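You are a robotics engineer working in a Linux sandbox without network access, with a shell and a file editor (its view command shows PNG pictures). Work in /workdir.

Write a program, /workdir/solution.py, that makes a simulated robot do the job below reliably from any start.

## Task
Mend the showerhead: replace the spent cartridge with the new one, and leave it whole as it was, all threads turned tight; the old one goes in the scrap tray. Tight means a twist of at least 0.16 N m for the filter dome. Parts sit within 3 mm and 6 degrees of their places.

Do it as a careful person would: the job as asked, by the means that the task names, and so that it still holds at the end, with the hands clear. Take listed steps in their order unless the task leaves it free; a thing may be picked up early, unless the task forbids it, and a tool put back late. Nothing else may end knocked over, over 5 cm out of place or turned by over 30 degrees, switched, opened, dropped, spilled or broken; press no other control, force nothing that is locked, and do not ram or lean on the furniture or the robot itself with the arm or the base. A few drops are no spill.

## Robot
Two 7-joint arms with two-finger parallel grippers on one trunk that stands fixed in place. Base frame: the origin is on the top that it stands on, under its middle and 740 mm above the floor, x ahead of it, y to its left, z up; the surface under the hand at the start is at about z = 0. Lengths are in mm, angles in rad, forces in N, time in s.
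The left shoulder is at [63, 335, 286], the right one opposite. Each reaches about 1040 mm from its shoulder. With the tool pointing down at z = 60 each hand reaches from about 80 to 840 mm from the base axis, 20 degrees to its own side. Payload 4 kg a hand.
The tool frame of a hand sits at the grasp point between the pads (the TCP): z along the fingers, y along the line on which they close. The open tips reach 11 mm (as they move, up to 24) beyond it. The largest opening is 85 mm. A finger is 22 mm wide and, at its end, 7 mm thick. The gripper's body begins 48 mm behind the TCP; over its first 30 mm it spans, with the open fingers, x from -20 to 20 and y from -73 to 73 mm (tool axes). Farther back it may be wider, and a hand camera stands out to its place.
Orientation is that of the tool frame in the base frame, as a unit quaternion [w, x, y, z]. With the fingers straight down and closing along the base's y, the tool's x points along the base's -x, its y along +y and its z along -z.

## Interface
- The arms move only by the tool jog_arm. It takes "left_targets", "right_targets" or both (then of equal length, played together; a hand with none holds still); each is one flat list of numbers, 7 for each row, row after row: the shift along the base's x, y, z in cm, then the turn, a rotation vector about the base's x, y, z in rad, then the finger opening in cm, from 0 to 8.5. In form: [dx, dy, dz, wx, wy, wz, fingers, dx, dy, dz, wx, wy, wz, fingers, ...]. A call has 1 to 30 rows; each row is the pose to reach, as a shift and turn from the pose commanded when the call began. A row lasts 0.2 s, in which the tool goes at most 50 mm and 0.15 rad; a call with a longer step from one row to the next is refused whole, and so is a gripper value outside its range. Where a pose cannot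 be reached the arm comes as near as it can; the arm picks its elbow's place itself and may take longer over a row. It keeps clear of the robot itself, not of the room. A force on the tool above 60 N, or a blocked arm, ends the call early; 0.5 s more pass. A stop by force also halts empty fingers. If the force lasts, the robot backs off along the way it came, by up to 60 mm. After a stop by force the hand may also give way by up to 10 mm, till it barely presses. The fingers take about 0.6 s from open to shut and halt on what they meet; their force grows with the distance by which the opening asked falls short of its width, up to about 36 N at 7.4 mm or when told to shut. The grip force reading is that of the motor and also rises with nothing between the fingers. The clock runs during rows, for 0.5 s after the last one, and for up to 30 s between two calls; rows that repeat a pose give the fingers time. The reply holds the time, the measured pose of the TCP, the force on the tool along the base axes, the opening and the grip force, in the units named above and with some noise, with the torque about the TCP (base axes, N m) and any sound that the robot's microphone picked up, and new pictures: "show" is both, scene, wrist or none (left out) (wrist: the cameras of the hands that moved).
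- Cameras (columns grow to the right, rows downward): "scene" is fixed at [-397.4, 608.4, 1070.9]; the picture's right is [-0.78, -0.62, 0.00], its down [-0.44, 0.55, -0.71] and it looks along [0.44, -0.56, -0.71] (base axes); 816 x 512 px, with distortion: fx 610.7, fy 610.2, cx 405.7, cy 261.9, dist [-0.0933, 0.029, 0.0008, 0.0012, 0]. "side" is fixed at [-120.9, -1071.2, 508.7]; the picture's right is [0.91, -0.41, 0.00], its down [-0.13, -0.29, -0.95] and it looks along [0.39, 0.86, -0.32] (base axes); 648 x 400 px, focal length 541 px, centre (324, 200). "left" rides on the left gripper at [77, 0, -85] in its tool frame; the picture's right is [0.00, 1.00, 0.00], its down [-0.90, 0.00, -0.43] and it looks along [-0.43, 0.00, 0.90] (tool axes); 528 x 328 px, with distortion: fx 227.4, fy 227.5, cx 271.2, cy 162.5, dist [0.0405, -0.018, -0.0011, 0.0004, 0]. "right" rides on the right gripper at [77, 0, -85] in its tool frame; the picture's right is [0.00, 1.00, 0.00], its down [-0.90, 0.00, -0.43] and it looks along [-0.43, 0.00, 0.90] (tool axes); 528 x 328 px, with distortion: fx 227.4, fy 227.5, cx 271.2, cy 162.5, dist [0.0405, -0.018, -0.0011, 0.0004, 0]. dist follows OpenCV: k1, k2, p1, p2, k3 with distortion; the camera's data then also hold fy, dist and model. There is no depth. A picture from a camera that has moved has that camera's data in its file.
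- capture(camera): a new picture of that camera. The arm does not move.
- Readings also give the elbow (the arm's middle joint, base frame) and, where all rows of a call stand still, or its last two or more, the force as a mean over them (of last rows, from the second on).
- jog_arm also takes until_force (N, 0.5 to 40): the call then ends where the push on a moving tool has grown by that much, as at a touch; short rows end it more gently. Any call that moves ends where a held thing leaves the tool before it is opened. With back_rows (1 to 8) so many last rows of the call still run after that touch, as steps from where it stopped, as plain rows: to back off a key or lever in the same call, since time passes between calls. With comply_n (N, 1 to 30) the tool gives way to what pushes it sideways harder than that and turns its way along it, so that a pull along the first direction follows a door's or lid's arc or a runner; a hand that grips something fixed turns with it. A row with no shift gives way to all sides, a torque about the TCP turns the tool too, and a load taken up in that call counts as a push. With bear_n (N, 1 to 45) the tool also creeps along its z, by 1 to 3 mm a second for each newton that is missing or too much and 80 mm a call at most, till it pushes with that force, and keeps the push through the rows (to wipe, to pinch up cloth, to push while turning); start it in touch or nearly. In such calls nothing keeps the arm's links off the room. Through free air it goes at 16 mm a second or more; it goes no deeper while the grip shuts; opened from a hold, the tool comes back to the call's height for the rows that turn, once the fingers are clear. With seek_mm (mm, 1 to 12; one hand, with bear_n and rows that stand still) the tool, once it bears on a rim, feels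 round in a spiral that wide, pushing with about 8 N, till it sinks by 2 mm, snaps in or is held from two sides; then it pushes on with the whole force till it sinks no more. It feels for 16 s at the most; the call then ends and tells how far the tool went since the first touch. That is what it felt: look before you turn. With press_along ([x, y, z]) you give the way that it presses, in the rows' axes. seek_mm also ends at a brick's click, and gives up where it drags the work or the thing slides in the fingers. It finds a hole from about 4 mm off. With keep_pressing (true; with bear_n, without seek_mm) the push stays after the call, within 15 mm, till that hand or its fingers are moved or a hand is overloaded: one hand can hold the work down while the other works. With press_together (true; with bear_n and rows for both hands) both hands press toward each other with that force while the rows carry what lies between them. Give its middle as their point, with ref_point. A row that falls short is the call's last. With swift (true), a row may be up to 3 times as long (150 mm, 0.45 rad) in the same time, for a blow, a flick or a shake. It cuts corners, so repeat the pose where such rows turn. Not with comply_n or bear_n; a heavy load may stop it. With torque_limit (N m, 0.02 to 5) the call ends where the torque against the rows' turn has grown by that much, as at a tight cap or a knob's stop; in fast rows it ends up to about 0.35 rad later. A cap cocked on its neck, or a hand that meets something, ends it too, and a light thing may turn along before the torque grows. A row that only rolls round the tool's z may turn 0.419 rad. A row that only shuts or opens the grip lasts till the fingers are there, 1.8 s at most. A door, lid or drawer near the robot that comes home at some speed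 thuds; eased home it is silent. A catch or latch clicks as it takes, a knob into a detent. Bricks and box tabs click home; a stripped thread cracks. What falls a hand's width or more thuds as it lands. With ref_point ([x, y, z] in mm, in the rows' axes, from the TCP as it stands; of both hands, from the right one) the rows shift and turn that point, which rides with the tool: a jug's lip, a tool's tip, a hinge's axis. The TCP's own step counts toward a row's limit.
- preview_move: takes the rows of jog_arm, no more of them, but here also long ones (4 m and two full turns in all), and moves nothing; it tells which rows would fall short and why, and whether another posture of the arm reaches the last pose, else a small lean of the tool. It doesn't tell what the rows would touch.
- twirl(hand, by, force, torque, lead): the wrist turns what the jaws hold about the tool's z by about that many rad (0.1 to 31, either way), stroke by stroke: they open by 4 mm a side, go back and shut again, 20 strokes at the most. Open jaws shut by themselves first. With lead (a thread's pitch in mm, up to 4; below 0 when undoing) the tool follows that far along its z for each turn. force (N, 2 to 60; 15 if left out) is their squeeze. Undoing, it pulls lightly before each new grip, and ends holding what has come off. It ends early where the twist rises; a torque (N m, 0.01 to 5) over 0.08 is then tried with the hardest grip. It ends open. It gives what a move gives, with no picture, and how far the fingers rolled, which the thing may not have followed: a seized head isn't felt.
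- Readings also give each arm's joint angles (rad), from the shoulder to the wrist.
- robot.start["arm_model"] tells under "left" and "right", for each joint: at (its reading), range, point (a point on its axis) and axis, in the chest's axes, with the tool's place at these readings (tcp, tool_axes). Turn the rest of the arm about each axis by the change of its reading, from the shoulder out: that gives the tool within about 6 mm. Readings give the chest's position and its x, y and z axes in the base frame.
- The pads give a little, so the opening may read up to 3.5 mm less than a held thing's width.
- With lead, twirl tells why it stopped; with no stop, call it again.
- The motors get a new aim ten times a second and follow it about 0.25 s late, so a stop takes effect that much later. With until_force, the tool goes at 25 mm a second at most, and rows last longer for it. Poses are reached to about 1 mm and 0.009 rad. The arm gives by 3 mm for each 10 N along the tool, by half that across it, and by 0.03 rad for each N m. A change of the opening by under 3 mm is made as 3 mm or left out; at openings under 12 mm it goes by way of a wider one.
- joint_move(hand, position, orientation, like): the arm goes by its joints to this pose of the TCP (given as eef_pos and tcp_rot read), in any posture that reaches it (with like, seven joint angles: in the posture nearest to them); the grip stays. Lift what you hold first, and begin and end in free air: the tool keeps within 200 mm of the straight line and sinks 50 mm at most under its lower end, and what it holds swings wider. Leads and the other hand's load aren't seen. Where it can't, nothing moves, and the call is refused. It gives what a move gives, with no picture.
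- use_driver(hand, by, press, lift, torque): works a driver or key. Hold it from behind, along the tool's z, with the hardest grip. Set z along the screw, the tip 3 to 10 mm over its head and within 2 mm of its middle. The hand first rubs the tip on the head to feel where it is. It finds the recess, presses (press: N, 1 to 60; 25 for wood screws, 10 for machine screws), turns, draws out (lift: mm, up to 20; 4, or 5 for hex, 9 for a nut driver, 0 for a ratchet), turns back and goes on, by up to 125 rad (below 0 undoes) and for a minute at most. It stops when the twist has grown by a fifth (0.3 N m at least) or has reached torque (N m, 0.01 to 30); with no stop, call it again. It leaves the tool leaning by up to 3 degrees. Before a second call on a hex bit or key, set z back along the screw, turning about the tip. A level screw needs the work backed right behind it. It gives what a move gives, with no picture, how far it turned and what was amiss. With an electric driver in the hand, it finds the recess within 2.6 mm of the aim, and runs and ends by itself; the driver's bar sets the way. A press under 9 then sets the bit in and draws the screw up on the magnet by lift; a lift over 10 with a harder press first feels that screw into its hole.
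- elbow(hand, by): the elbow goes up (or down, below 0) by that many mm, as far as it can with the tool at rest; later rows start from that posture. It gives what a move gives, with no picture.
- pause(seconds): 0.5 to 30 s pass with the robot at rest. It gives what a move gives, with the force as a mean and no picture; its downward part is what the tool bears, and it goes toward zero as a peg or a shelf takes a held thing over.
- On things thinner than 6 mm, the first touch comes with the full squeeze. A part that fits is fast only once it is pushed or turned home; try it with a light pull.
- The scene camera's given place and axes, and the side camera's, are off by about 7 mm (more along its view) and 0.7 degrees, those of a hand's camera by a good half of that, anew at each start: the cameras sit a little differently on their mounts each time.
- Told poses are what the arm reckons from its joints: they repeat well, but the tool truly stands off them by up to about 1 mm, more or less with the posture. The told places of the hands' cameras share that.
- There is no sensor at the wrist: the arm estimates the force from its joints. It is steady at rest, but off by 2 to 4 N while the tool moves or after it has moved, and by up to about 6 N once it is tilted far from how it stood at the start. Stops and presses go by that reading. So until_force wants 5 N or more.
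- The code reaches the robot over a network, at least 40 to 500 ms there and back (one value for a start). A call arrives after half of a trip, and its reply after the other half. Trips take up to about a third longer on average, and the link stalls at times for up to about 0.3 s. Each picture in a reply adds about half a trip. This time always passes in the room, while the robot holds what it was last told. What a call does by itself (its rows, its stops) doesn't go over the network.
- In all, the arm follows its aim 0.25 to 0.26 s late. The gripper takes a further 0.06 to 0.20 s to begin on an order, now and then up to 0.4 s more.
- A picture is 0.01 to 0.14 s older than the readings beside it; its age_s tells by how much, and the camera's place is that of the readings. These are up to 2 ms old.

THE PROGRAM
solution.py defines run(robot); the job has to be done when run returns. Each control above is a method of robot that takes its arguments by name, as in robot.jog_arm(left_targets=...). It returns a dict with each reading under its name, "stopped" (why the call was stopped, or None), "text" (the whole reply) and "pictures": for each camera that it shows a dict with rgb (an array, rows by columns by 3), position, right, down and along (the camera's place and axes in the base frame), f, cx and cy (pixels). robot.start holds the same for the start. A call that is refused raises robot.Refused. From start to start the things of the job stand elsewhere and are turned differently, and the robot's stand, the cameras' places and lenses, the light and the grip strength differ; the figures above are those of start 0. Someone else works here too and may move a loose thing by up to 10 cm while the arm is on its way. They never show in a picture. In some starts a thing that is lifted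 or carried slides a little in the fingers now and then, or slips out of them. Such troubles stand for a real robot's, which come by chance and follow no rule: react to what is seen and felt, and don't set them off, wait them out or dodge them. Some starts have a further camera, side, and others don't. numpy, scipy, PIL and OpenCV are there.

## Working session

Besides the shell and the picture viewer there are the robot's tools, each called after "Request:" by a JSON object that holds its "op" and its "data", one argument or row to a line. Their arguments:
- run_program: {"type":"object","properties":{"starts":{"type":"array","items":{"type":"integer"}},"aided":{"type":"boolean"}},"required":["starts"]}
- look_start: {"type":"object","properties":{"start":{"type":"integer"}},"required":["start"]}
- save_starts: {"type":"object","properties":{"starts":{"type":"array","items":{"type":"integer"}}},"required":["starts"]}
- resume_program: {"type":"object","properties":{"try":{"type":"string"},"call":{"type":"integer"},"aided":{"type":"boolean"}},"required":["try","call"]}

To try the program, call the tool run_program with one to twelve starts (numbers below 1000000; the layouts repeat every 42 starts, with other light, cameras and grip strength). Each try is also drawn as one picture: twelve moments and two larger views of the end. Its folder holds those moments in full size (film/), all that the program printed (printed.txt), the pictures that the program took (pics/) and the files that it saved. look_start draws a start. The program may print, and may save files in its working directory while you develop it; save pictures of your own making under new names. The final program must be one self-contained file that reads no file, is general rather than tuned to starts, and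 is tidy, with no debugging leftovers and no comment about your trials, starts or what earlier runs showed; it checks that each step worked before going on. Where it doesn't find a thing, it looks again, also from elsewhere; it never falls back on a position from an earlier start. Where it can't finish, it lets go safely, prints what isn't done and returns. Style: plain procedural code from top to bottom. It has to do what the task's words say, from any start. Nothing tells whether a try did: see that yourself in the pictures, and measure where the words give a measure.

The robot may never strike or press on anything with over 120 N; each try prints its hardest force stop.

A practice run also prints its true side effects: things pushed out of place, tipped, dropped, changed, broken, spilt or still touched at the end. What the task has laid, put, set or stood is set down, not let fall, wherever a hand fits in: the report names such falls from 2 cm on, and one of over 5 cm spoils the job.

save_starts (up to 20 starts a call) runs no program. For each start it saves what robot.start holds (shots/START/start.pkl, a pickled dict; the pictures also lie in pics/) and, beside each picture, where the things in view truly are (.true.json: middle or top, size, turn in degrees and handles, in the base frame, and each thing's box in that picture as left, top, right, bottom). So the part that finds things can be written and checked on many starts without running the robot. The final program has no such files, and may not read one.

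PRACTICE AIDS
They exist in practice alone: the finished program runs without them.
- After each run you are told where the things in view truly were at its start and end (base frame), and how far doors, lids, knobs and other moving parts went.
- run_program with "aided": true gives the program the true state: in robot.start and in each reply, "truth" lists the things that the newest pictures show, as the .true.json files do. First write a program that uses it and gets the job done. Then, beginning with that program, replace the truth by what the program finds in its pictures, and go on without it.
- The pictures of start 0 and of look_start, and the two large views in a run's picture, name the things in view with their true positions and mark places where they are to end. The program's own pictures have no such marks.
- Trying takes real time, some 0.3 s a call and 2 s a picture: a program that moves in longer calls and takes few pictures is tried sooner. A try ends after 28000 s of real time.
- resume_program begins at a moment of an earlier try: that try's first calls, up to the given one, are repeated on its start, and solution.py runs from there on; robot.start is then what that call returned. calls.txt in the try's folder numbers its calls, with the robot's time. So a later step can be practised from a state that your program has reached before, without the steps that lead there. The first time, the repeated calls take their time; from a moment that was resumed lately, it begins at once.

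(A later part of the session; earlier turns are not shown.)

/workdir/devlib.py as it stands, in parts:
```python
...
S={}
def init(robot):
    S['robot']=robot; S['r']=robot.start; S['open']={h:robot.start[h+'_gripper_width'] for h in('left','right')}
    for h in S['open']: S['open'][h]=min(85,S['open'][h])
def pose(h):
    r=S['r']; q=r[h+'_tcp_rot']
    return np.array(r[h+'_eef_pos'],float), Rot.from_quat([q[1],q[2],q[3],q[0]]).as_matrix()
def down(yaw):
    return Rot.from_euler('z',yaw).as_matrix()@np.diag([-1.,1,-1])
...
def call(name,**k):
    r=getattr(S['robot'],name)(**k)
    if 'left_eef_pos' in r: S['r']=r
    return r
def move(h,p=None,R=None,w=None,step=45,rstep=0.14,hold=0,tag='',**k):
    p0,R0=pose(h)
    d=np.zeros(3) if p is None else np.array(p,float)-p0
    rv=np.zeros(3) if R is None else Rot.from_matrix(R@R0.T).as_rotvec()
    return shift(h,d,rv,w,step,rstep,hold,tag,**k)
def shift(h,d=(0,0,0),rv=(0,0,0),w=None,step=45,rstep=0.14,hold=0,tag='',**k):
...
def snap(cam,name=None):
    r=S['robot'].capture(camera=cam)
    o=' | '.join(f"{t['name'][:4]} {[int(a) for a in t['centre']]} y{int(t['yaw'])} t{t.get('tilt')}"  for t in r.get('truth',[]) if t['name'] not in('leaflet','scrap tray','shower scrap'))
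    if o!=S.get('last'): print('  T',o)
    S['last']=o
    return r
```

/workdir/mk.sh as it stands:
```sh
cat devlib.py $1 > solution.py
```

Request:
{"op": "resume_program", "data": {
  "try": "006_start10",
  "call": 81,
  "aided": true
}}

```text
start 10: the program ran to its end; ended at 522 s after 118 calls; force stops 0; side effects: shower strainer is still touched; picture: runs/010_start10/film.png
truly, at the start (base frame, mm): showerhead body middle [203.0, -1.0, 31.0], turned -88.0 degrees; new cartridge middle [177.0, -162.0, 33.0], turned -9.0 degrees; filter dome middle [203.0, -1.0, 94.0], turned -88.0 degrees; shower scrap top [261.0, 158.0, 4.0], turned -98.0 degrees; leaflet middle [486.0, -64.0, 133.0], turned -82.0 degrees; scrap tray middle [261.0, 158.0, 15.0], turned -98.0 degrees
truly, at the end (base frame, mm): showerhead body middle [202.0, 5.0, 31.0], turned -46.0 degrees; new cartridge middle [177.0, -162.0, 33.0], turned -9.0 degrees; strainer cap middle [202.0, 7.0, 91.0], turned -56.0 degrees; filter dome middle [320.0, -42.0, 42.0], turned 164.0 degrees; spent cartridge middle [202.0, 6.0, 61.0], turned -14.0 degrees; shower scrap top [261.0, 158.0, 4.0], turned -98.0 degrees; scrap tray middle [261.0, 158.0, 15.0], turned -98.0 degrees; leaflet middle [486.0, -64.0, 133.0], turned -82.0 degrees
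[204.6   0.6 121.9] yaw=-0.002 F=[1.8, -4.8, 8.9] M=[-0.02, -0.12, 0.02] w=0.0 g=14.1 
   >> the right tool went since the first touch: [-5.8, 1.7, 0.3]
  T show [202, 5, 31] y-46 t0 | new  [177, -162, 33] y-9 t0 | stra [202, 7, 91] y-41 t1 | filt [320, -42, 42] y164 t0 | spen [202, 6, 61] y-21 t1
[469.9]  right p=[203.5   1.8 143.5] yaw=-0.002 F=[0.8, -0.6, -0.1] M=[-0.03, 0.01, -0.06] w=0.0 g=15.4 
offset (-4, 0)
[470.9]  right p=[203.5  -1.1 154.8] yaw=-0.000 F=[0.1, -0.2, -1.7] M=[-0.1, -0.01, -0.14] w=0.0 g=15.8 
[472.3]  right p=[203.4  -0.8 145.9] yaw=-0.002 F=[0.0, -0.3, 1.6] M=[-0.07, -0.02, -0.04] w=0.0 g=15.2 
[473.4] pre right p=[203.   -1.3 139.8] yaw=-0.000 F=[0.5, 0.0, 2.3] M=[-0.06, -0.03, 0.0] w=0.0 g=15.4 
[477.0] insert right p=[203.4  -1.2 121.7] yaw=-0.002 F=[1.2, -1.3, 1.0] M=[0.05, 0.11, 0.07] w=0.0 g=13.7 stopped in row 12 (right hand): the force on the tool changed by as much as was asked; the
  T show [202, 5, 31] y-46 t0 | new  [177, -162, 33] y-9 t0 | stra [202, 6, 91] y-41 t0 | filt [320, -42, 42] y164 t0 | spen [202, 5, 61] y-21 t0
[494.7] insert seek right p=[197.4   1.6 121.8] yaw=-0.002 F=[1.9, -4.1, 6.6] M=[0.08, 0.1, 0.04] w=0.0 g=14.2 
   >> the right tool went since the first touch: [-6.3, 2.8, 0.4]
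  T show [202, 5, 31] y-46 t0 | new  [177, -162, 33] y-9 t0 | stra [201, 7, 91] y-49 t1 | filt [320, -42, 42] y164 t0 | spen [202, 6, 61] y-18 t1
[496.4]  right p=[197.3   2.5 143.9] yaw=-0.002 F=[0.7, 0.1, -0.8] M=[-0.08, 0.03, 0.02] w=0.0 g=15.3 
offset (0, 0)
[497.5]  right p=[207.7  -1.1 155.2] yaw=-0.002 F=[-0.2, 0.6, 0.5] M=[-0.19, -0.03, 0.1] w=0.0 g=15.4 
[498.9]  right p=[206.8  -1.5 145.6] yaw=-0.002 F=[0.9, 0.7, 1.8] M=[-0.24, 0.13, 0.08] w=0.0 g=14.7 
[500.1] pre right p=[207.2  -0.9 139.7] yaw=-0.000 F=[0.6, -0.4, 1.2] M=[-0.1, 0.07, 0.07] w=0.0 g=15.1 
[503.7] insert right p=[207.5  -0.8 121.7] yaw=-0.002 F=[0.8, 0.5, 1.3] M=[-0.14, 0.09, 0.01] w=0.0 g=13.8 stopped in row 11 (right hand): the force on the tool changed by as much as was asked; the
  T show [202, 5, 31] y-46 t0 | new  [177, -162, 33] y-9 t0 | stra [202, 6, 91] y-49 t0 | filt [320, -42, 42] y164 t0 | spen [202, 5, 61] y-18 t0
[521.4] insert seek right p=[202.3   2.2 121.6] yaw=-0.004 F=[1.9, -4.9, 8.7] M=[-0.11, 0.15, -0.04] w=0.0 g=14.2 
   >> the right tool went since the first touch: [-5.4, 3.1, 0.3]
  T show [202, 5, 31] y-46 t0 | new  [177, -162, 33] y-9 t0 | stra [202, 7, 91] y-56 t1 | filt [320, -42, 42] y164 t0 | spen [202, 6, 61] y-14 t1
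```

```bash
cd /workdir; grep  "insert\|offset\|>>\| T \|moved" runs/010_start10/printed.txt | sed 's/ | new[^|]*//; s/M=.*g=[0-9.]*//; s/yaw=[^ ]* //; s/right//; s/stopped in row [0-9]* (right hand)//;s/| spen.*//' | cut -c1-100; tail -2 runs/010_start10/calls.txt
```

```text
[260.4] insert seek  p=[207.4  -1.   89.1] F=[1.6, 0.5, 2.1]  : it sank and bears again, or is held 
   >> the  tool went since the first touch: [0.3, 0.0, -26.3]
  T show [207, -1, 31] y-50 t0| stra [290, -40, 7] y-50 t0 | filt [290, -130, 42] y165 t0 
offset (0, 0)
  T show [207, -1, 31] y-50 t0| stra [208, -1, 104] y-9 t0 | filt [290, -130, 42] y165 t0 
[280.9] insert  p=[207.7  -0.9 110.3] F=[1.1, 0.6, 2.0]  : the force on the tool changed by as much 
  T show [207, -1, 31] y-50 t0| stra [207, -1, 91] y-9 t0 | filt [290, -130, 42] y165 t0 
offset (0, 1.5)
  T show [207, -1, 31] y-50 t0| stra [207, 1, 104] y-9 t0 | filt [290, -130, 42] y165 t0 
[287.9] insert  p=[207.4  -0.1 118.8] F=[0.8, 0.0, 1.4]  : the force on the tool changed by as much 
[291.0] insert seek  p=[207.9   0.1 110.3] F=[1.0, -0.4, 2.1]  : it sank and bears again, or is held
   >> the  tool went since the first touch: [0.4, 0.2, -7.8]
  T show [207, -1, 31] y-50 t0| stra [207, 0, 91] y-9 t0 | filt [290, -130, 42] y165 t0 
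offset (0, -2.5)
  T show [207, -1, 31] y-50 t0| stra [207, -3, 104] y-9 t0 | filt [290, -130, 42] y165 t0 
[298.8] insert  p=[207.3  -2.5 110.5] F=[1.4, 1.0, 3.0]  : the force on the tool changed by as much 
  T show [207, -1, 31] y-50 t0| stra [207, -2, 91] y-9 t0 | filt [290, -130, 42] y165 t0 
offset (3, 0)
  T show [207, -1, 31] y-50 t0| stra [210, -1, 104] y-9 t0 | filt [290, -130, 42] y165 t0 
[305.4] insert  p=[210.8  -0.9 120.3] F=[0.4, 0.4, 2.2]  : the force on the tool changed by as much 
[310.6] insert seek  p=[209.   -0.9 110. ] F=[0.2, -0.3, 2.7]  : it sank and bears again, or is held
   >> the  tool went since the first touch: [-2.2, -0.3, -9.8]
  T show [207, -1, 31] y-50 t0| stra [209, 0, 91] y-11 t1 | filt [290, -130, 42] y165 t0 
offset (-4, 0)
  T show [207, -1, 31] y-50 t0| stra [203, -1, 104] y-11 t1 | filt [290, -130, 42] y165 t0 
[317.3] insert  p=[203.6  -1.  119.9] F=[1.1, 0.1, 1.7]  : the force on the tool changed by as much 
[324.5] insert seek  p=[207.6  -1.8 109.1] F=[0.8, 0.7, 2.8]  : it sank and bears again, or is held 
   >> the  tool went since the first touch: [4.2, -1.0, -10.6]
  T show [207, -1, 31] y-50 t0| stra [207, -2, 91] y-12 t0 | filt [290, -130, 42] y165 t0 
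offset (0, 0)
  T show [207, -1, 31] y-50 t0| stra [206, -1, 105] y-12 t0 | filt [290, -130, 42] y165 t0 
[331.5] insert  p=[207.3  -0.3 116.8] F=[0.6, 0.1, -0.7]  : the force on the tool changed by as much
[349.3] insert seek  p=[202.8   6.6 108.1] F=[-2.5, -5.1, 8.4]  
   >> the  tool went since the first touch: [-4.5, 7.4, -1.0]
  T show [202, 4, 31] y-46 t0| stra [203, 6, 91] y-12 t1 | filt [290, -130, 42] y165 t0 
  T show [202, 4, 31] y-46 t0| stra [203, 6, 91] y-12 t1 | filt [320, -42, 42] y164 t0 
offset (0, 0)
[370.9] insert  p=[207.6  -1.2 122.1] F=[1.0, 0.7, 2.1]  : the force on the tool changed by as much 
  T show [202, 4, 31] y-46 t0| stra [202, 6, 91] y-12 t1 | filt [320, -42, 42] y164 t0 
[388.6] insert seek  p=[210.3   3.7 121.5] F=[-4.7, 1.3, 8.0]  
   >> the  tool went since the first touch: [2.9, 4.9, 0.1]
  T show [202, 5, 31] y-46 t0| stra [205, 5, 91] y-21 t1 | filt [320, -42, 42] y164 t0 
offset (0, 1.5)
  T show [202, 5, 31] y-46 t0| stra [204, 5, 91] y-21 t1 | filt [320, -42, 42] y164 t0 
[397.4] insert  p=[206.7   1.3 121.6] F=[0.8, 0.0, 2.3]  : the force on the tool changed by as much 
  T show [202, 5, 31] y-46 t0| stra [203, 5, 91] y-21 t0 | filt [320, -42, 42] y164 t0 
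[415.1] insert seek  p=[208.9   6.6 121.9] F=[-4.1, 0.1, 8.2]  
   >> the  tool went since the first touch: [1.7, 5.4, 0.4]
  T show [202, 5, 31] y-46 t0| stra [204, 6, 91] y-26 t1 | filt [320, -42, 42] y164 t0 
offset (0, -2.5)
  T show [202, 5, 31] y-46 t0| stra [204, 5, 91] y-26 t1 | filt [320, -42, 42] y164 t0 
[423.9] insert  p=[207.6  -3.5 121.7] F=[0.2, -0.3, 2.5]  : the force on the tool changed by as much
  T show [202, 5, 31] y-46 t0| stra [203, 5, 91] y-26 t0 | filt [320, -42, 42] y164 t0 
[441.6] insert seek  p=[210.    0.9 121.8] F=[-3.4, 0.9, 6.4]  
   >> the  tool went since the first touch: [2.7, 4.5, 0.2]
  T show [202, 5, 31] y-46 t0| stra [204, 5, 91] y-35 t1 | filt [320, -42, 42] y164 t0 
offset (3, 0)
[450.7] insert  p=[210.3  -1.4 121.6] F=[0.3, -0.3, 3.3]  : the force on the tool changed by as much
  T show [202, 5, 31] y-46 t0| stra [203, 5, 91] y-35 t0 | filt [320, -42, 42] y164 t0 
[468.2] insert seek  p=[204.6   0.6 121.9] F=[1.8, -4.8, 8.9]  
   >> the  tool went since the first touch: [-5.8, 1.7, 0.3]
  T show [202, 5, 31] y-46 t0| stra [202, 7, 91] y-41 t1 | filt [320, -42, 42] y164 t0 
offset (-4, 0)
[477.0] insert  p=[203.4  -1.2 121.7] F=[1.2, -1.3, 1.0]  : the force on the tool changed by as much
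  T show [202, 5, 31] y-46 t0| stra [202, 6, 91] y-41 t0 | filt [320, -42, 42] y164 t0 
[494.7] insert seek  p=[197.4   1.6 121.8] F=[1.9, -4.1, 6.6]  
   >> the  tool went since the first touch: [-6.3, 2.8, 0.4]
  T show [202, 5, 31] y-46 t0| stra [201, 7, 91] y-49 t1 | filt [320, -42, 42] y164 t0 
offset (0, 0)
[503.7] insert  p=[207.5  -0.8 121.7] F=[0.8, 0.5, 1.3]  : the force on the tool changed by as much 
  T show [202, 5, 31] y-46 t0| stra [202, 6, 91] y-49 t0 | filt [320, -42, 42] y164 t0 
[521.4] insert seek  p=[202.3   2.2 121.6] F=[1.9, -4.9, 8.7]  
   >> the  tool went since the first touch: [-5.4, 3.1, 0.3]
  T show [202, 5, 31] y-46 t0| stra [202, 7, 91] y-56 t1 | filt [320, -42, 42] y164 t0 
198 521.4 s jog_arm
199 521.7 s capture
```

```bash
cd /workdir
cat > e1.py <<'E'
def run(robot):
    init(robot)
    h='right'
    S['open'][h]=0
    B=np.array([207.3,-1,0.])
    for off in [(0,0),(0,1.5),(0,-2.5),(3,0),(-4,0),(0,0)]:
        P=B+[off[0],off[1],0]
        print('offset',off)
        move(h,P+[0,0,158],down(0)); move(h,P+[0,0,151],step=4); move(h,P+[0,0,146],step=3,tag='pre'); snap(h)
        shift(h,[0,0,-50],step=2,until_force=5,tag='insert'); snap(h)
        if pose(h)[0][2]>104.5: shift(h,hold=3,bear_n=6,seek_mm=5,tag='insert seek')
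        r=snap(h)
        if off==(0,0) and S.get('once')==2: break
        S['once']=2
        shift(h,[0,0,151-pose(h)[0][2]],step=10)
E
sh mk.sh e1.py
```

```text
(no output)
```

Request:
{"op": "resume_program", "data": {
  "try": "005_start10",
  "call": 31,
  "aided": true
}}

```text
start 10: the program ran to its end; ended at 284 s after 51 calls; force stops 0; side effects: shower dome is still touched; picture: runs/011_start10/film.png
truly, at the start (base frame, mm): showerhead body middle [203.0, -1.0, 31.0], turned -88.0 degrees; new cartridge middle [177.0, -162.0, 33.0], turned -9.0 degrees; filter dome middle [203.0, -1.0, 94.0], turned -88.0 degrees; shower scrap top [261.0, 158.0, 4.0], turned -98.0 degrees; leaflet middle [486.0, -64.0, 133.0], turned -82.0 degrees; scrap tray middle [261.0, 158.0, 15.0], turned -98.0 degrees
truly, at the end (base frame, mm): showerhead body middle [206.0, -5.0, 31.0], turned -51.0 degrees; new cartridge middle [177.0, -162.0, 33.0], turned -9.0 degrees; filter dome middle [207.0, -3.0, 103.0], turned 165.0 degrees; spent cartridge middle [206.0, -5.0, 61.0], turned -51.0 degrees; shower scrap top [261.0, 158.0, 4.0], turned -98.0 degrees; scrap tray middle [261.0, 158.0, 15.0], turned -98.0 degrees; leaflet middle [486.0, -64.0, 133.0], turned -82.0 degrees
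, 0.7, -2.0] M=[-0.14, 0.18, 0.1] w=54.9 g=23.4 
offset (-4, 0)
[258.2]  right p=[203.7  -1.  158.2] yaw=-0.000 F=[1.6, 0.2, -2.0] M=[-0.1, 0.33, 0.02] w=54.9 g=23.4 
[259.3]  right p=[202.9  -0.6 150.3] yaw=-0.000 F=[1.9, 0.9, -0.2] M=[-0.21, 0.32, 0.03] w=54.9 g=23.7 
[260.5] pre right p=[203.7  -0.7 146.5] yaw=-0.000 F=[1.8, 0.5, 0.2] M=[-0.18, 0.33, -0.01] w=54.9 g=24.2 
  T show [206, -5, 31] y-51 t0 | new  [177, -162, 33] y-9 t0 | filt [204, -1, 143] y165 t0 | spen [205, -5, 61] y-52 t1
[263.8] insert right p=[203.7  -1.8 130. ] yaw=0.000 F=[0.8, -0.1, -0.2] M=[-0.25, 0.21, 0.02] w=54.9 g=23.0 stopped in row 11 (right hand): the force on the tool changed by as much as was asked; the
  T show [206, -5, 31] y-51 t0 | new  [177, -162, 33] y-9 t0 | filt [204, -2, 127] y165 t0 | spen [206, -5, 61] y-51 t0
[268.6] insert seek right p=[204.8  -1.8 106. ] yaw=0.004 F=[1.0, -0.8, 2.0] M=[-0.15, 0.08, 0.03] w=54.9 g=23.7 stopped in row 4 (right hand): it sank and bears again, or is held from two sides; the com
   >> the right tool went since the first touch: [0.6, 0.5, -23.1]
  T show [206, -5, 31] y-51 t0 | new  [177, -162, 33] y-9 t0 | filt [206, -2, 103] y165 t1 | spen [206, -4, 61] y-51 t1
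[270.9]  right p=[204.6  -1.9 151.3] yaw=0.002 F=[0.9, 0.8, -2.1] M=[-0.12, 0.2, 0.06] w=54.9 g=23.4 
offset (0, 0)
[272.1]  right p=[207.9  -0.6 157.4] yaw=0.004 F=[-0.3, -0.7, -1.5] M=[0.05, -0.07, 0.03] w=54.9 g=23.3 
[273.2]  right p=[206.6  -1.1 151. ] yaw=0.004 F=[-0.4, 0.0, 0.6] M=[0.15, -0.11, 0.12] w=54.9 g=23.6 
[274.4] pre right p=[208.   -1.6 146. ] yaw=0.004 F=[0.3, -0.4, 0.7] M=[0.19, 0.01, 0.11] w=54.9 g=23.4 
  T show [206, -5, 31] y-51 t0 | new  [177, -162, 33] y-9 t0 | stra [205, -3, 91] y-46 t1 | filt [209, -2, 143] y165 t0 | spen [206, -4, 61] y-51 t1
[277.6] insert right p=[207.6  -1.8 129.9] yaw=0.004 F=[0.6, 0.0, 1.0] M=[-0.08, 0.12, -0.01] w=54.9 g=23.4 stopped in row 10 (right hand): the force on the tool changed by as much as was asked; the
  T show [206, -5, 31] y-51 t0 | new  [177, -162, 33] y-9 t0 | filt [208, -2, 127] y165 t1 | spen [206, -5, 61] y-51 t0
[283.5] insert seek right p=[206.1  -3.8 105. ] yaw=0.006 F=[-0.3, -1.6, -0.5] M=[-0.15, 0.1, 0.05] w=54.9 g=23.7 stopped in row 4 (right hand): it sank and bears again, or is held from two sides; the com
   >> the right tool went since the first touch: [-1.7, -1.5, -24.9]
  T show [206, -5, 31] y-51 t0 | new  [177, -162, 33] y-9 t0 | filt [207, -3, 103] y165 t1 | spen [206, -5, 61] y-51 t0
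```

```bash
cd /workdir; grep  "insert\|offset\|>>\| T \|moved" runs/011_start10/printed.txt | sed 's/ | new[^|]*//; s/M=.*g=[0-9.]*//; s/yaw=[^ ]* //; s/right//; s/stopped in row [0-9]* (right hand)//;s/| spen.*//;s/| stra[^|]*//' | cut -c1-90; tail -2 runs/011_start10/calls.txt
```

```text
offset (0, 0)
  T show [207, -1, 31] y-50 t0| filt [208, -1, 143] y165 t1 
[203.9] insert  p=[206.8  -1.2 101.7] F=[1.0, -1.0, 0.8]  : the force on the tool changed 
  T show [207, -1, 31] y-50 t0| filt [207, -1, 99] y165 t0 
offset (0, 1.5)
  T show [207, -1, 31] y-51 t0| filt [207, 1, 143] y165 t1 
[215.6] insert  p=[206.7  -0.2 102.1] F=[-0.7, -1.0, -0.7]  : the force on the tool change
  T show [207, 0, 31] y-51 t0| filt [208, 0, 99] y165 t0 
offset (0, -2.5)
  T show [208, 1, 31] y-51 t0| filt [208, -3, 143] y165 t0 
[226.3] insert  p=[208.   -2.6 116. ] F=[0.0, -0.5, -0.6]  : the force on the tool changed
  T show [208, 1, 31] y-51 t0| filt [209, -2, 113] y165 t0 
[239.5] insert seek  p=[205.4  -4.6 101.7] F=[-0.2, -0.4, 0.1]  : it sank and bears again,
   >> the  tool went since the first touch: [-2.1, -2.0, -4.7]
  T show [206, -4, 31] y-51 t0| filt [206, -4, 99] y164 t0 
offset (3, 0)
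  T show [206, -5, 31] y-51 t0| filt [211, -1, 143] y165 t0 
[247.1] insert  p=[210.6  -0.9 142. ] F=[0.5, -0.6, 2.2]  : the force on the tool changed 
  T show [206, -5, 31] y-51 t0| filt [211, -1, 139] y165 t0 
[255.7] insert seek  p=[206.8  -3.5 131. ] F=[1.0, 0.4, -0.5]  : it sank and bears again, 
   >> the  tool went since the first touch: [-3.8, -2.7, -11.0]
  T show [206, -5, 31] y-51 t0| filt [208, -3, 128] y165 t0 
offset (-4, 0)
  T show [206, -5, 31] y-51 t0| filt [204, -1, 143] y165 t0 
[263.8] insert  p=[203.7  -1.8 130. ] F=[0.8, -0.1, -0.2]  : the force on the tool changed
  T show [206, -5, 31] y-51 t0| filt [204, -2, 127] y165 t0 
[268.6] insert seek  p=[204.8  -1.8 106. ] F=[1.0, -0.8, 2.0]  : it sank and bears again, 
   >> the  tool went since the first touch: [0.6, 0.5, -23.1]
  T show [206, -5, 31] y-51 t0| filt [206, -2, 103] y165 t1 
offset (0, 0)
  T show [206, -5, 31] y-51 t0| filt [209, -2, 143] y165 t0 
[277.6] insert  p=[207.6  -1.8 129.9] F=[0.6, 0.0, 1.0]  : the force on the tool changed b
  T show [206, -5, 31] y-51 t0| filt [208, -2, 127] y165 t1 
[283.5] insert seek  p=[206.1  -3.8 105. ] F=[-0.3, -1.6, -0.5]  : it sank and bears again
   >> the  tool went since the first touch: [-1.7, -1.5, -24.9]
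  T show [206, -5, 31] y-51 t0| filt [207, -3, 103] y165 t1 
81 283.5 s jog_arm
82 283.8 s capture
```

```bash
cd /workdir; cat > e1.py <<'E'
def T(r):
    d={t['name']:t for t in r['truth']}
    b,f=d['showerhead body'],d['filter dome']
    return b,f
def log(h,tag):
    r0=S['r']; b,f=T(S['robot'].capture(camera=h)); p,R=pose(h)
    print(f"{tag} z={p[2]} yaw={np.degrees(np.arctan2(-R[1,0],-R[0,0])):.1f} Fz={r0[h+'_ft_force'][2]} Mz={r0[h+'_moment'][2]} w={r0[h+'_gripper_width']} body={b['centre'][:2]} {b['yaw']} dome z={f['centre'][2]} {f['yaw']} rel={(f['yaw']-b['yaw']+180)%360-180} {r0['stopped']}")
    return b,f
def run(robot):
    global rep
    init(robot); rep=lambda *a:None
    h='right'
    B=np.array([207.,-1,0.])
    shift(h,w=68,hold=2)
    for i in range(14):
        z=pose(h)[0][2]
        move(h,B+[0,0,z+2],down(0.75))
        shift(h,[0,0,-20],step=2,until_force=5); b,f=log(h,'palm')
        shift(h,w=0,hold=2)
        shift(h,hold=4,bear_n=15)
        if f['centre'][2]<=94.5:
            for k in range(25):
                shift(h,rv=[0,0,-0.06],rstep=0.03,hold=6,bear_n=15); log(h,'  fine')
            break
        shift(h,rv=[0,0,-1.5],rstep=0.1,hold=6,bear_n=15); log(h,'turned')
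        shift(h,w=68,hold=2); shift(h,[0,0,3])
    shift(h,w=68,hold=2); shift(h,[0,0,3],hold=5); log(h,'end')
E
sh mk.sh e1.py
```

```text
(no output)
```

Request:
{"op": "resume_program", "data": {
  "try": "011_start10",
  "call": 37,
  "aided": true
}}

```text
start 10: the program ran to its end; ended at 441 s after 130 calls; force stops 0; side effects: shower dome is still touched; picture: runs/012_start10/film.png
truly, at the start (base frame, mm): showerhead body middle [203.0, -1.0, 31.0], turned -88.0 degrees; new cartridge middle [177.0, -162.0, 33.0], turned -9.0 degrees; filter dome middle [203.0, -1.0, 94.0], turned -88.0 degrees; shower scrap top [261.0, 158.0, 4.0], turned -98.0 degrees; leaflet middle [486.0, -64.0, 133.0], turned -82.0 degrees; scrap tray middle [261.0, 158.0, 15.0], turned -98.0 degrees
truly, at the end (base frame, mm): showerhead body middle [208.0, -2.0, 31.0], turned -50.0 degrees; new cartridge middle [177.0, -162.0, 33.0], turned -9.0 degrees; filter dome middle [208.0, -2.0, 98.0], turned 26.0 degrees; spent cartridge middle [208.0, -2.0, 61.0], turned -50.0 degrees; shower scrap top [261.0, 158.0, 4.0], turned -98.0 degrees; scrap tray middle [261.0, 158.0, 15.0], turned -98.0 degrees; leaflet middle [486.0, -64.0, 133.0], turned -82.0 degrees
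e force on the tool changed by as much as was asked; the commanded pose now lies on the row's line, as far along as the tool got
turned z=91.2 yaw=-43.1 Fz=14.6 Mz=0.04 w=56.0 body=[208.0, -1.0] -50.0 dome z=98.0 47.0 rel=97.0 None
palm z=91.7 yaw=42.6 Fz=1.7 Mz=0.09 w=68.4 body=[208.0, -1.0] -50.0 dome z=99.0 132.0 rel=-178.0 stopped in row 3 (right hand): the force on the tool changed by as much as was asked; the commanded pose now lies on the row's line, as far along as the tool got
turned z=91.3 yaw=-43.2 Fz=14.1 Mz=0.05 w=56.0 body=[208.0, -1.0] -50.0 dome z=98.0 47.0 rel=97.0 None
palm z=91.8 yaw=43.1 Fz=0.9 Mz=-0.12 w=68.4 body=[208.0, -2.0] -50.0 dome z=99.0 126.0 rel=176.0 stopped in row 2 (right hand): the force on the tool changed by as much as was asked; the commanded pose now lies on the row's line, as far along as the tool got
turned z=91.2 yaw=-43.0 Fz=14.8 Mz=0.02 w=55.6 body=[208.0, -2.0] -50.0 dome z=98.0 39.0 rel=89.0 None
palm z=91.8 yaw=42.7 Fz=2.0 Mz=0.07 w=68.0 body=[208.0, -2.0] -50.0 dome z=99.0 125.0 rel=175.0 stopped in row 2 (right hand): the force on the tool changed by as much as was asked; the commanded pose now lies on the row's line, as far along as the tool got
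turned z=91.3 yaw=-43.0 Fz=16.6 Mz=0.12 w=55.2 body=[209.0, -2.0] -50.0 dome z=98.0 39.0 rel=89.0 None
palm z=91.8 yaw=42.6 Fz=2.5 Mz=-0.01 w=68.0 body=[209.0, -3.0] -50.0 dome z=99.0 124.0 rel=174.0 stopped in row 2 (right hand): the force on the tool changed by as much as was asked; the commanded pose now lies on the row's line, as far along as the tool got
turned z=91.2 yaw=-42.9 Fz=15.4 Mz=0.01 w=55.2 body=[209.0, -3.0] -50.0 dome z=98.0 38.0 rel=88.0 None
palm z=91.8 yaw=42.9 Fz=1.5 Mz=0.0 w=68.8 body=[209.0, -3.0] -50.0 dome z=99.0 123.0 rel=173.0 stopped in row 2 (right hand): the force on the tool changed by as much as was asked; the commanded pose now lies on the row's line, as far along as the tool got
turned z=91.0 yaw=-43.2 Fz=15.7 Mz=0.04 w=55.2 body=[208.0, -2.0] -50.0 dome z=98.0 36.0 rel=86.0 None
palm z=91.7 yaw=43.3 Fz=1.8 Mz=0.01 w=68.4 body=[208.0, -2.0] -50.0 dome z=98.0 112.0 rel=162.0 stopped in row 3 (right hand): the force on the tool changed by as much as was asked; the commanded pose now lies on the row's line, as far along as the tool got
turned z=91.0 yaw=-42.9 Fz=16.9 Mz=-0.02 w=55.2 body=[208.0, -2.0] -50.0 dome z=98.0 26.0 rel=76.0 None
end z=91.0 yaw=-42.9 Fz=3.1 Mz=0.02 w=67.6 body=[208.0, -2.0] -50.0 dome z=98.0 26.0 rel=76.0 None
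```

```bash
cd /workdir; cut -c1-112 runs/012_start10/printed.txt
```

```text
palm z=91.8 yaw=43.2 Fz=2.1 Mz=-0.02 w=68.0 body=[207.0, -1.0] -50.0 dome z=99.0 165.0 rel=-145.0 stopped in row
turned z=91.5 yaw=-42.7 Fz=16.2 Mz=0.0 w=56.0 body=[207.0, -1.0] -50.0 dome z=98.0 79.0 rel=129.0 None
palm z=91.9 yaw=42.7 Fz=1.9 Mz=-0.09 w=68.4 body=[207.0, -1.0] -50.0 dome z=99.0 158.0 rel=-152.0 stopped in row
turned z=91.6 yaw=-42.7 Fz=13.9 Mz=-0.06 w=55.6 body=[207.0, -1.0] -50.0 dome z=98.0 73.0 rel=123.0 None
palm z=91.9 yaw=42.7 Fz=0.8 Mz=0.02 w=68.0 body=[207.0, -1.0] -50.0 dome z=99.0 158.0 rel=-152.0 stopped in row 
turned z=91.3 yaw=-42.7 Fz=14.5 Mz=0.13 w=55.6 body=[207.0, -1.0] -50.0 dome z=98.0 72.0 rel=122.0 None
palm z=91.7 yaw=42.7 Fz=0.7 Mz=0.18 w=68.0 body=[207.0, -1.0] -50.0 dome z=99.0 156.0 rel=-154.0 stopped in row 
turned z=91.4 yaw=-42.5 Fz=15.2 Mz=0.07 w=55.6 body=[208.0, -1.0] -50.0 dome z=98.0 71.0 rel=121.0 None
palm z=91.8 yaw=42.9 Fz=0.3 Mz=0.06 w=68.0 body=[208.0, -1.0] -50.0 dome z=99.0 156.0 rel=-154.0 stopped in row 
turned z=91.4 yaw=-43.1 Fz=15.2 Mz=0.06 w=55.6 body=[208.0, -2.0] -50.0 dome z=98.0 69.0 rel=119.0 None
palm z=92.0 yaw=42.8 Fz=0.5 Mz=0.07 w=68.0 body=[208.0, -2.0] -50.0 dome z=99.0 152.0 rel=-158.0 stopped in row 
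turned z=91.5 yaw=-42.8 Fz=15.6 Mz=0.11 w=55.2 body=[208.0, -2.0] -50.0 dome z=98.0 66.0 rel=116.0 None
palm z=92.0 yaw=42.8 Fz=1.5 Mz=-0.08 w=68.4 body=[208.0, -2.0] -50.0 dome z=99.0 144.0 rel=-166.0 stopped in row
turned z=91.5 yaw=-42.9 Fz=15.7 Mz=0.05 w=54.9 body=[208.0, -2.0] -50.0 dome z=98.0 59.0 rel=109.0 None
palm z=91.8 yaw=42.9 Fz=1.5 Mz=0.06 w=68.4 body=[208.0, -1.0] -50.0 dome z=99.0 133.0 rel=-177.0 stopped in row 
turned z=91.2 yaw=-43.1 Fz=14.6 Mz=0.04 w=56.0 body=[208.0, -1.0] -50.0 dome z=98.0 47.0 rel=97.0 None
palm z=91.7 yaw=42.6 Fz=1.7 Mz=0.09 w=68.4 body=[208.0, -1.0] -50.0 dome z=99.0 132.0 rel=-178.0 stopped in row 
turned z=91.3 yaw=-43.2 Fz=14.1 Mz=0.05 w=56.0 body=[208.0, -1.0] -50.0 dome z=98.0 47.0 rel=97.0 None
palm z=91.8 yaw=43.1 Fz=0.9 Mz=-0.12 w=68.4 body=[208.0, -2.0] -50.0 dome z=99.0 126.0 rel=176.0 stopped in row 
turned z=91.2 yaw=-43.0 Fz=14.8 Mz=0.02 w=55.6 body=[208.0, -2.0] -50.0 dome z=98.0 39.0 rel=89.0 None
palm z=91.8 yaw=42.7 Fz=2.0 Mz=0.07 w=68.0 body=[208.0, -2.0] -50.0 dome z=99.0 125.0 rel=175.0 stopped in row 2
turned z=91.3 yaw=-43.0 Fz=16.6 Mz=0.12 w=55.2 body=[209.0, -2.0] -50.0 dome z=98.0 39.0 rel=89.0 None
palm z=91.8 yaw=42.6 Fz=2.5 Mz=-0.01 w=68.0 body=[209.0, -3.0] -50.0 dome z=99.0 124.0 rel=174.0 stopped in row 
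turned z=91.2 yaw=-42.9 Fz=15.4 Mz=0.01 w=55.2 body=[209.0, -3.0] -50.0 dome z=98.0 38.0 rel=88.0 None
palm z=91.8 yaw=42.9 Fz=1.5 Mz=0.0 w=68.8 body=[209.0, -3.0] -50.0 dome z=99.0 123.0 rel=173.0 stopped in row 2 
turned z=91.0 yaw=-43.2 Fz=15.7 Mz=0.04 w=55.2 body=[208.0, -2.0] -50.0 dome z=98.0 36.0 rel=86.0 None
palm z=91.7 yaw=43.3 Fz=1.8 Mz=0.01 w=68.4 body=[208.0, -2.0] -50.0 dome z=98.0 112.0 rel=162.0 stopped in row 3
turned z=91.0 yaw=-42.9 Fz=16.9 Mz=-0.02 w=55.2 body=[208.0, -2.0] -50.0 dome z=98.0 26.0 rel=76.0 None
end z=91.0 yaw=-42.9 Fz=3.1 Mz=0.02 w=67.6 body=[208.0, -2.0] -50.0 dome z=98.0 26.0 rel=76.0 None
```

```bash
cd /workdir; python3 - <<'E'
s=open('e1.py').read()
s=s.replace("shift(h,[0,0,3])","shift(h,[0,0,12])").replace("shift(h,[0,0,3],hold=5)","shift(h,[0,0,12],hold=5)").replace(" {r0['stopped']}","").replace("z+2]","z]")
s=s.replace("shift(h,w=68,hold=2)\n    for","shift(h,w=68,hold=2)\n    print([(call('pause',seconds=s)['right_moment'][2]) for s in (.5,.5,.5,.5,.5,3,3,3,3,3)])\n    for")
open('e1.py','w').write(s)
E
sh mk.sh e1.py
```

```text
(no output)
```

Request:
{"op": "resume_program", "data": {
  "try": "011_start10",
  "call": 37,
  "aided": true
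}}

```text
start 10: the program ran to its end; ended at 466 s after 150 calls; force stops 0; side effects: none; picture: runs/013_start10/film.png
truly, at the start (base frame, mm): showerhead body middle [203.0, -1.0, 31.0], turned -88.0 degrees; new cartridge middle [177.0, -162.0, 33.0], turned -9.0 degrees; filter dome middle [203.0, -1.0, 94.0], turned -88.0 degrees; shower scrap top [261.0, 158.0, 4.0], turned -98.0 degrees; leaflet middle [486.0, -64.0, 133.0], turned -82.0 degrees; scrap tray middle [261.0, 158.0, 15.0], turned -98.0 degrees
truly, at the end (base frame, mm): showerhead body middle [208.0, 0.0, 31.0], turned -51.0 degrees; new cartridge middle [177.0, -162.0, 33.0], turned -9.0 degrees; filter dome middle [208.0, 0.0, 94.0], turned 28.0 degrees; shower scrap top [261.0, 158.0, 4.0], turned -98.0 degrees; scrap tray middle [261.0, 158.0, 15.0], turned -98.0 degrees; leaflet middle [486.0, -64.0, 133.0], turned -82.0 degrees
39.8 Fz=16.9 Mz=0.04 w=55.2 body=[207.0, 0.0] -50.0 dome z=94.0 110.0 rel=160.0
  fine z=87.7 yaw=36.4 Fz=16.9 Mz=0.1 w=55.2 body=[207.0, 0.0] -50.0 dome z=94.0 106.0 rel=156.0
  fine z=87.6 yaw=33.0 Fz=16.9 Mz=0.08 w=55.2 body=[207.0, 0.0] -50.0 dome z=94.0 103.0 rel=153.0
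  fine z=87.6 yaw=29.3 Fz=16.8 Mz=0.15 w=55.2 body=[207.0, 0.0] -50.0 dome z=94.0 99.0 rel=149.0
  fine z=87.6 yaw=26.0 Fz=14.8 Mz=0.22 w=55.2 body=[207.0, 0.0] -50.0 dome z=94.0 96.0 rel=146.0
  fine z=87.6 yaw=22.7 Fz=14.5 Mz=0.14 w=55.2 body=[207.0, 0.0] -50.0 dome z=94.0 93.0 rel=143.0
  fine z=87.5 yaw=19.2 Fz=13.9 Mz=0.11 w=55.2 body=[208.0, 0.0] -50.0 dome z=94.0 89.0 rel=139.0
  fine z=87.6 yaw=15.6 Fz=16.4 Mz=0.15 w=55.2 body=[208.0, 0.0] -50.0 dome z=94.0 86.0 rel=136.0
  fine z=87.6 yaw=12.2 Fz=14.1 Mz=0.16 w=55.2 body=[208.0, 0.0] -50.0 dome z=94.0 82.0 rel=132.0
  fine z=87.6 yaw=8.9 Fz=13.4 Mz=0.07 w=55.2 body=[208.0, 0.0] -50.0 dome z=94.0 79.0 rel=129.0
  fine z=87.5 yaw=5.5 Fz=16.0 Mz=0.0 w=55.2 body=[208.0, 0.0] -50.0 dome z=94.0 76.0 rel=126.0
  fine z=87.5 yaw=1.8 Fz=13.3 Mz=0.0 w=55.2 body=[208.0, 0.0] -51.0 dome z=94.0 72.0 rel=123.0
  fine z=87.5 yaw=-1.5 Fz=16.4 Mz=0.0 w=55.2 body=[208.0, 0.0] -51.0 dome z=94.0 69.0 rel=120.0
  fine z=87.5 yaw=-4.9 Fz=14.6 Mz=0.03 w=55.2 body=[208.0, 0.0] -51.0 dome z=94.0 66.0 rel=117.0
  fine z=87.4 yaw=-8.7 Fz=16.1 Mz=-0.01 w=55.2 body=[208.0, 0.0] -51.0 dome z=94.0 62.0 rel=113.0
  fine z=87.3 yaw=-11.8 Fz=13.3 Mz=0.03 w=55.2 body=[208.0, 0.0] -51.0 dome z=94.0 59.0 rel=110.0
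  fine z=87.3 yaw=-15.2 Fz=15.9 Mz=0.04 w=55.2 body=[208.0, 0.0] -51.0 dome z=94.0 55.0 rel=106.0
  fine z=87.3 yaw=-18.9 Fz=15.4 Mz=0.05 w=55.2 body=[208.0, 0.0] -51.0 dome z=94.0 52.0 rel=103.0
  fine z=87.3 yaw=-22.1 Fz=15.2 Mz=0.05 w=55.2 body=[208.0, 0.0] -51.0 dome z=94.0 48.0 rel=99.0
  fine z=87.3 yaw=-25.5 Fz=13.1 Mz=0.1 w=55.2 body=[208.0, 0.0] -51.0 dome z=94.0 45.0 rel=96.0
  fine z=87.2 yaw=-29.2 Fz=14.8 Mz=0.03 w=55.2 body=[208.0, 0.0] -51.0 dome z=94.0 41.0 rel=92.0
  fine z=87.2 yaw=-32.8 Fz=14.9 Mz=0.08 w=55.2 body=[208.0, 0.0] -51.0 dome z=94.0 38.0 rel=89.0
  fine z=87.2 yaw=-35.7 Fz=14.4 Mz=0.03 w=55.2 body=[208.0, 0.0] -51.0 dome z=94.0 35.0 rel=86.0
  fine z=87.2 yaw=-39.4 Fz=14.4 Mz=0.01 w=55.2 body=[208.0, 0.0] -51.0 dome z=94.0 31.0 rel=82.0
  fine z=86.9 yaw=-42.8 Fz=15.1 Mz=0.0 w=55.2 body=[208.0, 0.0] -51.0 dome z=94.0 28.0 rel=79.0
end z=93.0 yaw=-42.8 Fz=-0.6 Mz=-0.03 w=68.8 body=[208.0, 0.0] -51.0 dome z=94.0 28.0 rel=79.0
```

```bash
cd /workdir; grep -v "^palm" runs/013_start10/printed.txt | cut -c1-112 | head -24
```

```text
[-0.04, -0.03, -0.03, -0.03, -0.03, -0.03, -0.02, -0.02, -0.04, -0.03]
turned z=91.4 yaw=-42.6 Fz=14.3 Mz=0.03 w=56.0 body=[207.0, -1.0] -50.0 dome z=98.0 79.0 rel=129.0
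turned z=91.0 yaw=-42.9 Fz=13.3 Mz=0.05 w=55.6 body=[207.0, -1.0] -50.0 dome z=98.0 -7.0 rel=43.0
turned z=90.7 yaw=-43.0 Fz=16.1 Mz=-0.04 w=55.2 body=[207.0, 0.0] -50.0 dome z=97.0 -92.0 rel=-42.0
turned z=90.2 yaw=-42.6 Fz=15.4 Mz=0.09 w=55.2 body=[207.0, 0.0] -50.0 dome z=97.0 -178.0 rel=-128.0
turned z=89.4 yaw=-43.1 Fz=14.9 Mz=0.07 w=55.2 body=[207.0, 0.0] -50.0 dome z=96.0 96.0 rel=146.0
turned z=89.2 yaw=-43.0 Fz=14.0 Mz=0.17 w=55.6 body=[207.0, 0.0] -50.0 dome z=96.0 10.0 rel=60.0
turned z=88.5 yaw=-42.8 Fz=15.4 Mz=0.07 w=56.0 body=[207.0, 0.0] -50.0 dome z=95.0 -75.0 rel=-25.0
turned z=88.2 yaw=-42.9 Fz=13.4 Mz=0.03 w=56.0 body=[207.0, 0.0] -50.0 dome z=95.0 -161.0 rel=-111.0
turned z=87.5 yaw=-43.2 Fz=13.9 Mz=0.13 w=55.6 body=[207.0, 0.0] -50.0 dome z=94.0 113.0 rel=163.0
  fine z=87.7 yaw=39.8 Fz=16.9 Mz=0.04 w=55.2 body=[207.0, 0.0] -50.0 dome z=94.0 110.0 rel=160.0
  fine z=87.7 yaw=36.4 Fz=16.9 Mz=0.1 w=55.2 body=[207.0, 0.0] -50.0 dome z=94.0 106.0 rel=156.0
  fine z=87.6 yaw=33.0 Fz=16.9 Mz=0.08 w=55.2 body=[207.0, 0.0] -50.0 dome z=94.0 103.0 rel=153.0
  fine z=87.6 yaw=29.3 Fz=16.8 Mz=0.15 w=55.2 body=[207.0, 0.0] -50.0 dome z=94.0 99.0 rel=149.0
  fine z=87.6 yaw=26.0 Fz=14.8 Mz=0.22 w=55.2 body=[207.0, 0.0] -50.0 dome z=94.0 96.0 rel=146.0
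  fine z=87.6 yaw=22.7 Fz=14.5 Mz=0.14 w=55.2 body=[207.0, 0.0] -50.0 dome z=94.0 93.0 rel=143.0
  fine z=87.5 yaw=19.2 Fz=13.9 Mz=0.11 w=55.2 body=[208.0, 0.0] -50.0 dome z=94.0 89.0 rel=139.0
  fine z=87.6 yaw=15.6 Fz=16.4 Mz=0.15 w=55.2 body=[208.0, 0.0] -50.0 dome z=94.0 86.0 rel=136.0
  fine z=87.6 yaw=12.2 Fz=14.1 Mz=0.16 w=55.2 body=[208.0, 0.0] -50.0 dome z=94.0 82.0 rel=132.0
  fine z=87.6 yaw=8.9 Fz=13.4 Mz=0.07 w=55.2 body=[208.0, 0.0] -50.0 dome z=94.0 79.0 rel=129.0
  fine z=87.5 yaw=5.5 Fz=16.0 Mz=0.0 w=55.2 body=[208.0, 0.0] -50.0 dome z=94.0 76.0 rel=126.0
  fine z=87.5 yaw=1.8 Fz=13.3 Mz=0.0 w=55.2 body=[208.0, 0.0] -51.0 dome z=94.0 72.0 rel=123.0
  fine z=87.5 yaw=-1.5 Fz=16.4 Mz=0.0 w=55.2 body=[208.0, 0.0] -51.0 dome z=94.0 69.0 rel=120.0
  fine z=87.5 yaw=-4.9 Fz=14.6 Mz=0.03 w=55.2 body=[208.0, 0.0] -51.0 dome z=94.0 66.0 rel=117.0
```

```bash
cd /workdir; tail -1 runs/013_start10/calls.txt; python3 - <<'E'
s=open('e1.py').read()
s=s[:s.index('def run')]+'''
def run(robot):
    global rep
    init(robot); rep=lambda *a:None
    h='right'
    B=np.array([208.,0,0.]); S['open'][h]=68
    shift(h,[0,0,3])
    z=pose(h)[0][2]
    move(h,B+[0,0,z],down(1.2))
    shift(h,[0,0,-20],step=2,until_force=5); b,f=log(h,'palm')
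    shift(h,w=0,hold=2)
    shift(h,hold=4,bear_n=25)
    shift(h,rv=[0,0,-0.9],rstep=0.1,hold=6,bear_n=25); log(h,'turned')
    for k in range(26):
        r=shift(h,rv=[0,0,-0.05],rstep=0.025,hold=2,bear_n=25,keep_pressing=True); m=r['right_moment'][2]
        call('pause',seconds=1); log(h,f'  fine {m}')
    shift(h,w=68,hold=2); shift(h,[0,0,20],hold=5); log(h,'end')
'''
open('e1.py','w').write(s)
E
sh mk.sh e1.py
```

```text
187 465.6 s capture
```

Request:
{"op": "resume_program", "data": {
  "try": "013_start10",
  "call": 186,
  "aided": true
}}

```text
start 10: the program ran to its end; ended at 581 s after 89 calls; force stops 0; side effects: none; picture: runs/014_start10/film.png
truly, at the start (base frame, mm): showerhead body middle [203.0, -1.0, 31.0], turned -88.0 degrees; new cartridge middle [177.0, -162.0, 33.0], turned -9.0 degrees; filter dome middle [203.0, -1.0, 94.0], turned -88.0 degrees; shower scrap top [261.0, 158.0, 4.0], turned -98.0 degrees; leaflet middle [486.0, -64.0, 133.0], turned -82.0 degrees; scrap tray middle [261.0, 158.0, 15.0], turned -98.0 degrees
truly, at the end (base frame, mm): showerhead body middle [211.0, 2.0, 31.0], turned -127.0 degrees; new cartridge middle [177.0, -162.0, 33.0], turned -9.0 degrees; filter dome middle [211.0, 2.0, 94.0], turned -95.0 degrees; shower scrap top [261.0, 158.0, 4.0], turned -98.0 degrees; scrap tray middle [261.0, 158.0, 15.0], turned -98.0 degrees; leaflet middle [486.0, -64.0, 133.0], turned -82.0 degrees
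.0] -62.0 dome z=94.0 -30.0 rel=32.0
  fine 0.95 z=86.8 yaw=7.1 Fz=24.4 Mz=0.81 w=55.2 body=[210.0, 2.0] -65.0 dome z=94.0 -33.0 rel=32.0
  fine 0.93 z=86.8 yaw=4.5 Fz=24.6 Mz=0.8 w=55.2 body=[209.0, 3.0] -68.0 dome z=94.0 -36.0 rel=32.0
  fine 0.99 z=86.8 yaw=1.6 Fz=24.0 Mz=0.83 w=55.2 body=[210.0, 2.0] -71.0 dome z=94.0 -39.0 rel=32.0
  fine 0.65 z=86.8 yaw=-1.7 Fz=25.7 Mz=0.56 w=55.2 body=[210.0, 2.0] -74.0 dome z=94.0 -42.0 rel=32.0
  fine 0.83 z=86.8 yaw=-4.2 Fz=26.0 Mz=0.71 w=55.2 body=[210.0, 2.0] -76.0 dome z=94.0 -44.0 rel=32.0
  fine 0.96 z=86.8 yaw=-7.1 Fz=23.7 Mz=0.82 w=55.2 body=[209.0, 2.0] -79.0 dome z=94.0 -47.0 rel=32.0
  fine 0.91 z=86.8 yaw=-10.0 Fz=26.3 Mz=0.78 w=55.2 body=[210.0, 2.0] -82.0 dome z=94.0 -50.0 rel=32.0
  fine 0.96 z=86.8 yaw=-12.7 Fz=24.6 Mz=0.81 w=55.2 body=[209.0, 2.0] -84.0 dome z=94.0 -52.0 rel=32.0
  fine 0.9 z=86.8 yaw=-15.7 Fz=24.5 Mz=0.78 w=55.2 body=[209.0, 2.0] -87.0 dome z=94.0 -55.0 rel=32.0
  fine 0.94 z=86.8 yaw=-18.5 Fz=27.0 Mz=0.81 w=55.2 body=[210.0, 2.0] -90.0 dome z=94.0 -58.0 rel=32.0
  fine 0.87 z=86.5 yaw=-21.4 Fz=26.8 Mz=0.76 w=55.2 body=[210.0, 2.0] -93.0 dome z=94.0 -61.0 rel=32.0
  fine 0.96 z=86.5 yaw=-24.2 Fz=24.6 Mz=0.8 w=55.2 body=[210.0, 2.0] -95.0 dome z=94.0 -64.0 rel=31.0
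  fine 0.98 z=86.8 yaw=-27.1 Fz=25.0 Mz=0.82 w=55.2 body=[210.0, 1.0] -98.0 dome z=94.0 -66.0 rel=32.0
  fine 0.71 z=86.8 yaw=-30.2 Fz=25.5 Mz=0.63 w=55.2 body=[210.0, 1.0] -101.0 dome z=94.0 -69.0 rel=32.0
  fine 0.63 z=86.8 yaw=-33.0 Fz=25.4 Mz=0.52 w=55.2 body=[210.0, 1.0] -104.0 dome z=94.0 -72.0 rel=32.0
  fine 0.84 z=86.8 yaw=-35.6 Fz=23.5 Mz=0.69 w=55.2 body=[210.0, 1.0] -107.0 dome z=94.0 -75.0 rel=32.0
  fine 0.81 z=86.8 yaw=-38.6 Fz=25.5 Mz=0.67 w=55.2 body=[210.0, 1.0] -109.0 dome z=94.0 -77.0 rel=32.0
  fine 0.79 z=86.5 yaw=-41.5 Fz=25.1 Mz=0.64 w=55.2 body=[210.0, 1.0] -112.0 dome z=94.0 -80.0 rel=32.0
  fine 0.86 z=86.8 yaw=-44.2 Fz=25.4 Mz=0.74 w=55.2 body=[210.0, 2.0] -115.0 dome z=94.0 -83.0 rel=32.0
  fine 0.71 z=86.8 yaw=-47.2 Fz=24.1 Mz=0.58 w=55.2 body=[210.0, 1.0] -118.0 dome z=94.0 -86.0 rel=32.0
  fine 0.67 z=86.8 yaw=-50.3 Fz=24.6 Mz=0.56 w=55.2 body=[210.0, 2.0] -121.0 dome z=94.0 -89.0 rel=32.0
  fine 0.58 z=86.8 yaw=-53.2 Fz=26.1 Mz=0.46 w=55.2 body=[210.0, 2.0] -124.0 dome z=94.0 -92.0 rel=32.0
  fine 0.62 z=86.8 yaw=-56.1 Fz=23.1 Mz=0.5 w=55.2 body=[211.0, 2.0] -126.0 dome z=94.0 -95.0 rel=31.0
end z=96.0 yaw=-57.2 Fz=-0.3 Mz=-0.08 w=67.6 body=[211.0, 2.0] -127.0 dome z=94.0 -95.0 rel=32.0
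```

```bash
cd /workdir; cat runs/014_start10/printed.txt | cut -c1-112 | head -8
```

```text
palm z=87.4 yaw=68.7 Fz=1.0 Mz=-0.03 w=68.4 body=[208.0, 0.0] -51.0 dome z=94.0 28.0 rel=79.0
turned z=86.9 yaw=17.6 Fz=25.3 Mz=0.29 w=55.2 body=[209.0, 2.0] -55.0 dome z=94.0 -23.0 rel=32.0
  fine 1.01 z=86.9 yaw=15.7 Fz=24.8 Mz=0.84 w=55.2 body=[209.0, 2.0] -57.0 dome z=94.0 -25.0 rel=32.0
  fine 1.02 z=86.8 yaw=13.0 Fz=24.9 Mz=0.85 w=55.2 body=[209.0, 2.0] -60.0 dome z=94.0 -28.0 rel=32.0
  fine 0.97 z=86.8 yaw=10.0 Fz=24.4 Mz=0.82 w=55.2 body=[210.0, 3.0] -62.0 dome z=94.0 -30.0 rel=32.0
  fine 0.95 z=86.8 yaw=7.1 Fz=24.4 Mz=0.81 w=55.2 body=[210.0, 2.0] -65.0 dome z=94.0 -33.0 rel=32.0
  fine 0.93 z=86.8 yaw=4.5 Fz=24.6 Mz=0.8 w=55.2 body=[209.0, 3.0] -68.0 dome z=94.0 -36.0 rel=32.0
  fine 0.99 z=86.8 yaw=1.6 Fz=24.0 Mz=0.83 w=55.2 body=[210.0, 2.0] -71.0 dome z=94.0 -39.0 rel=32.0
```

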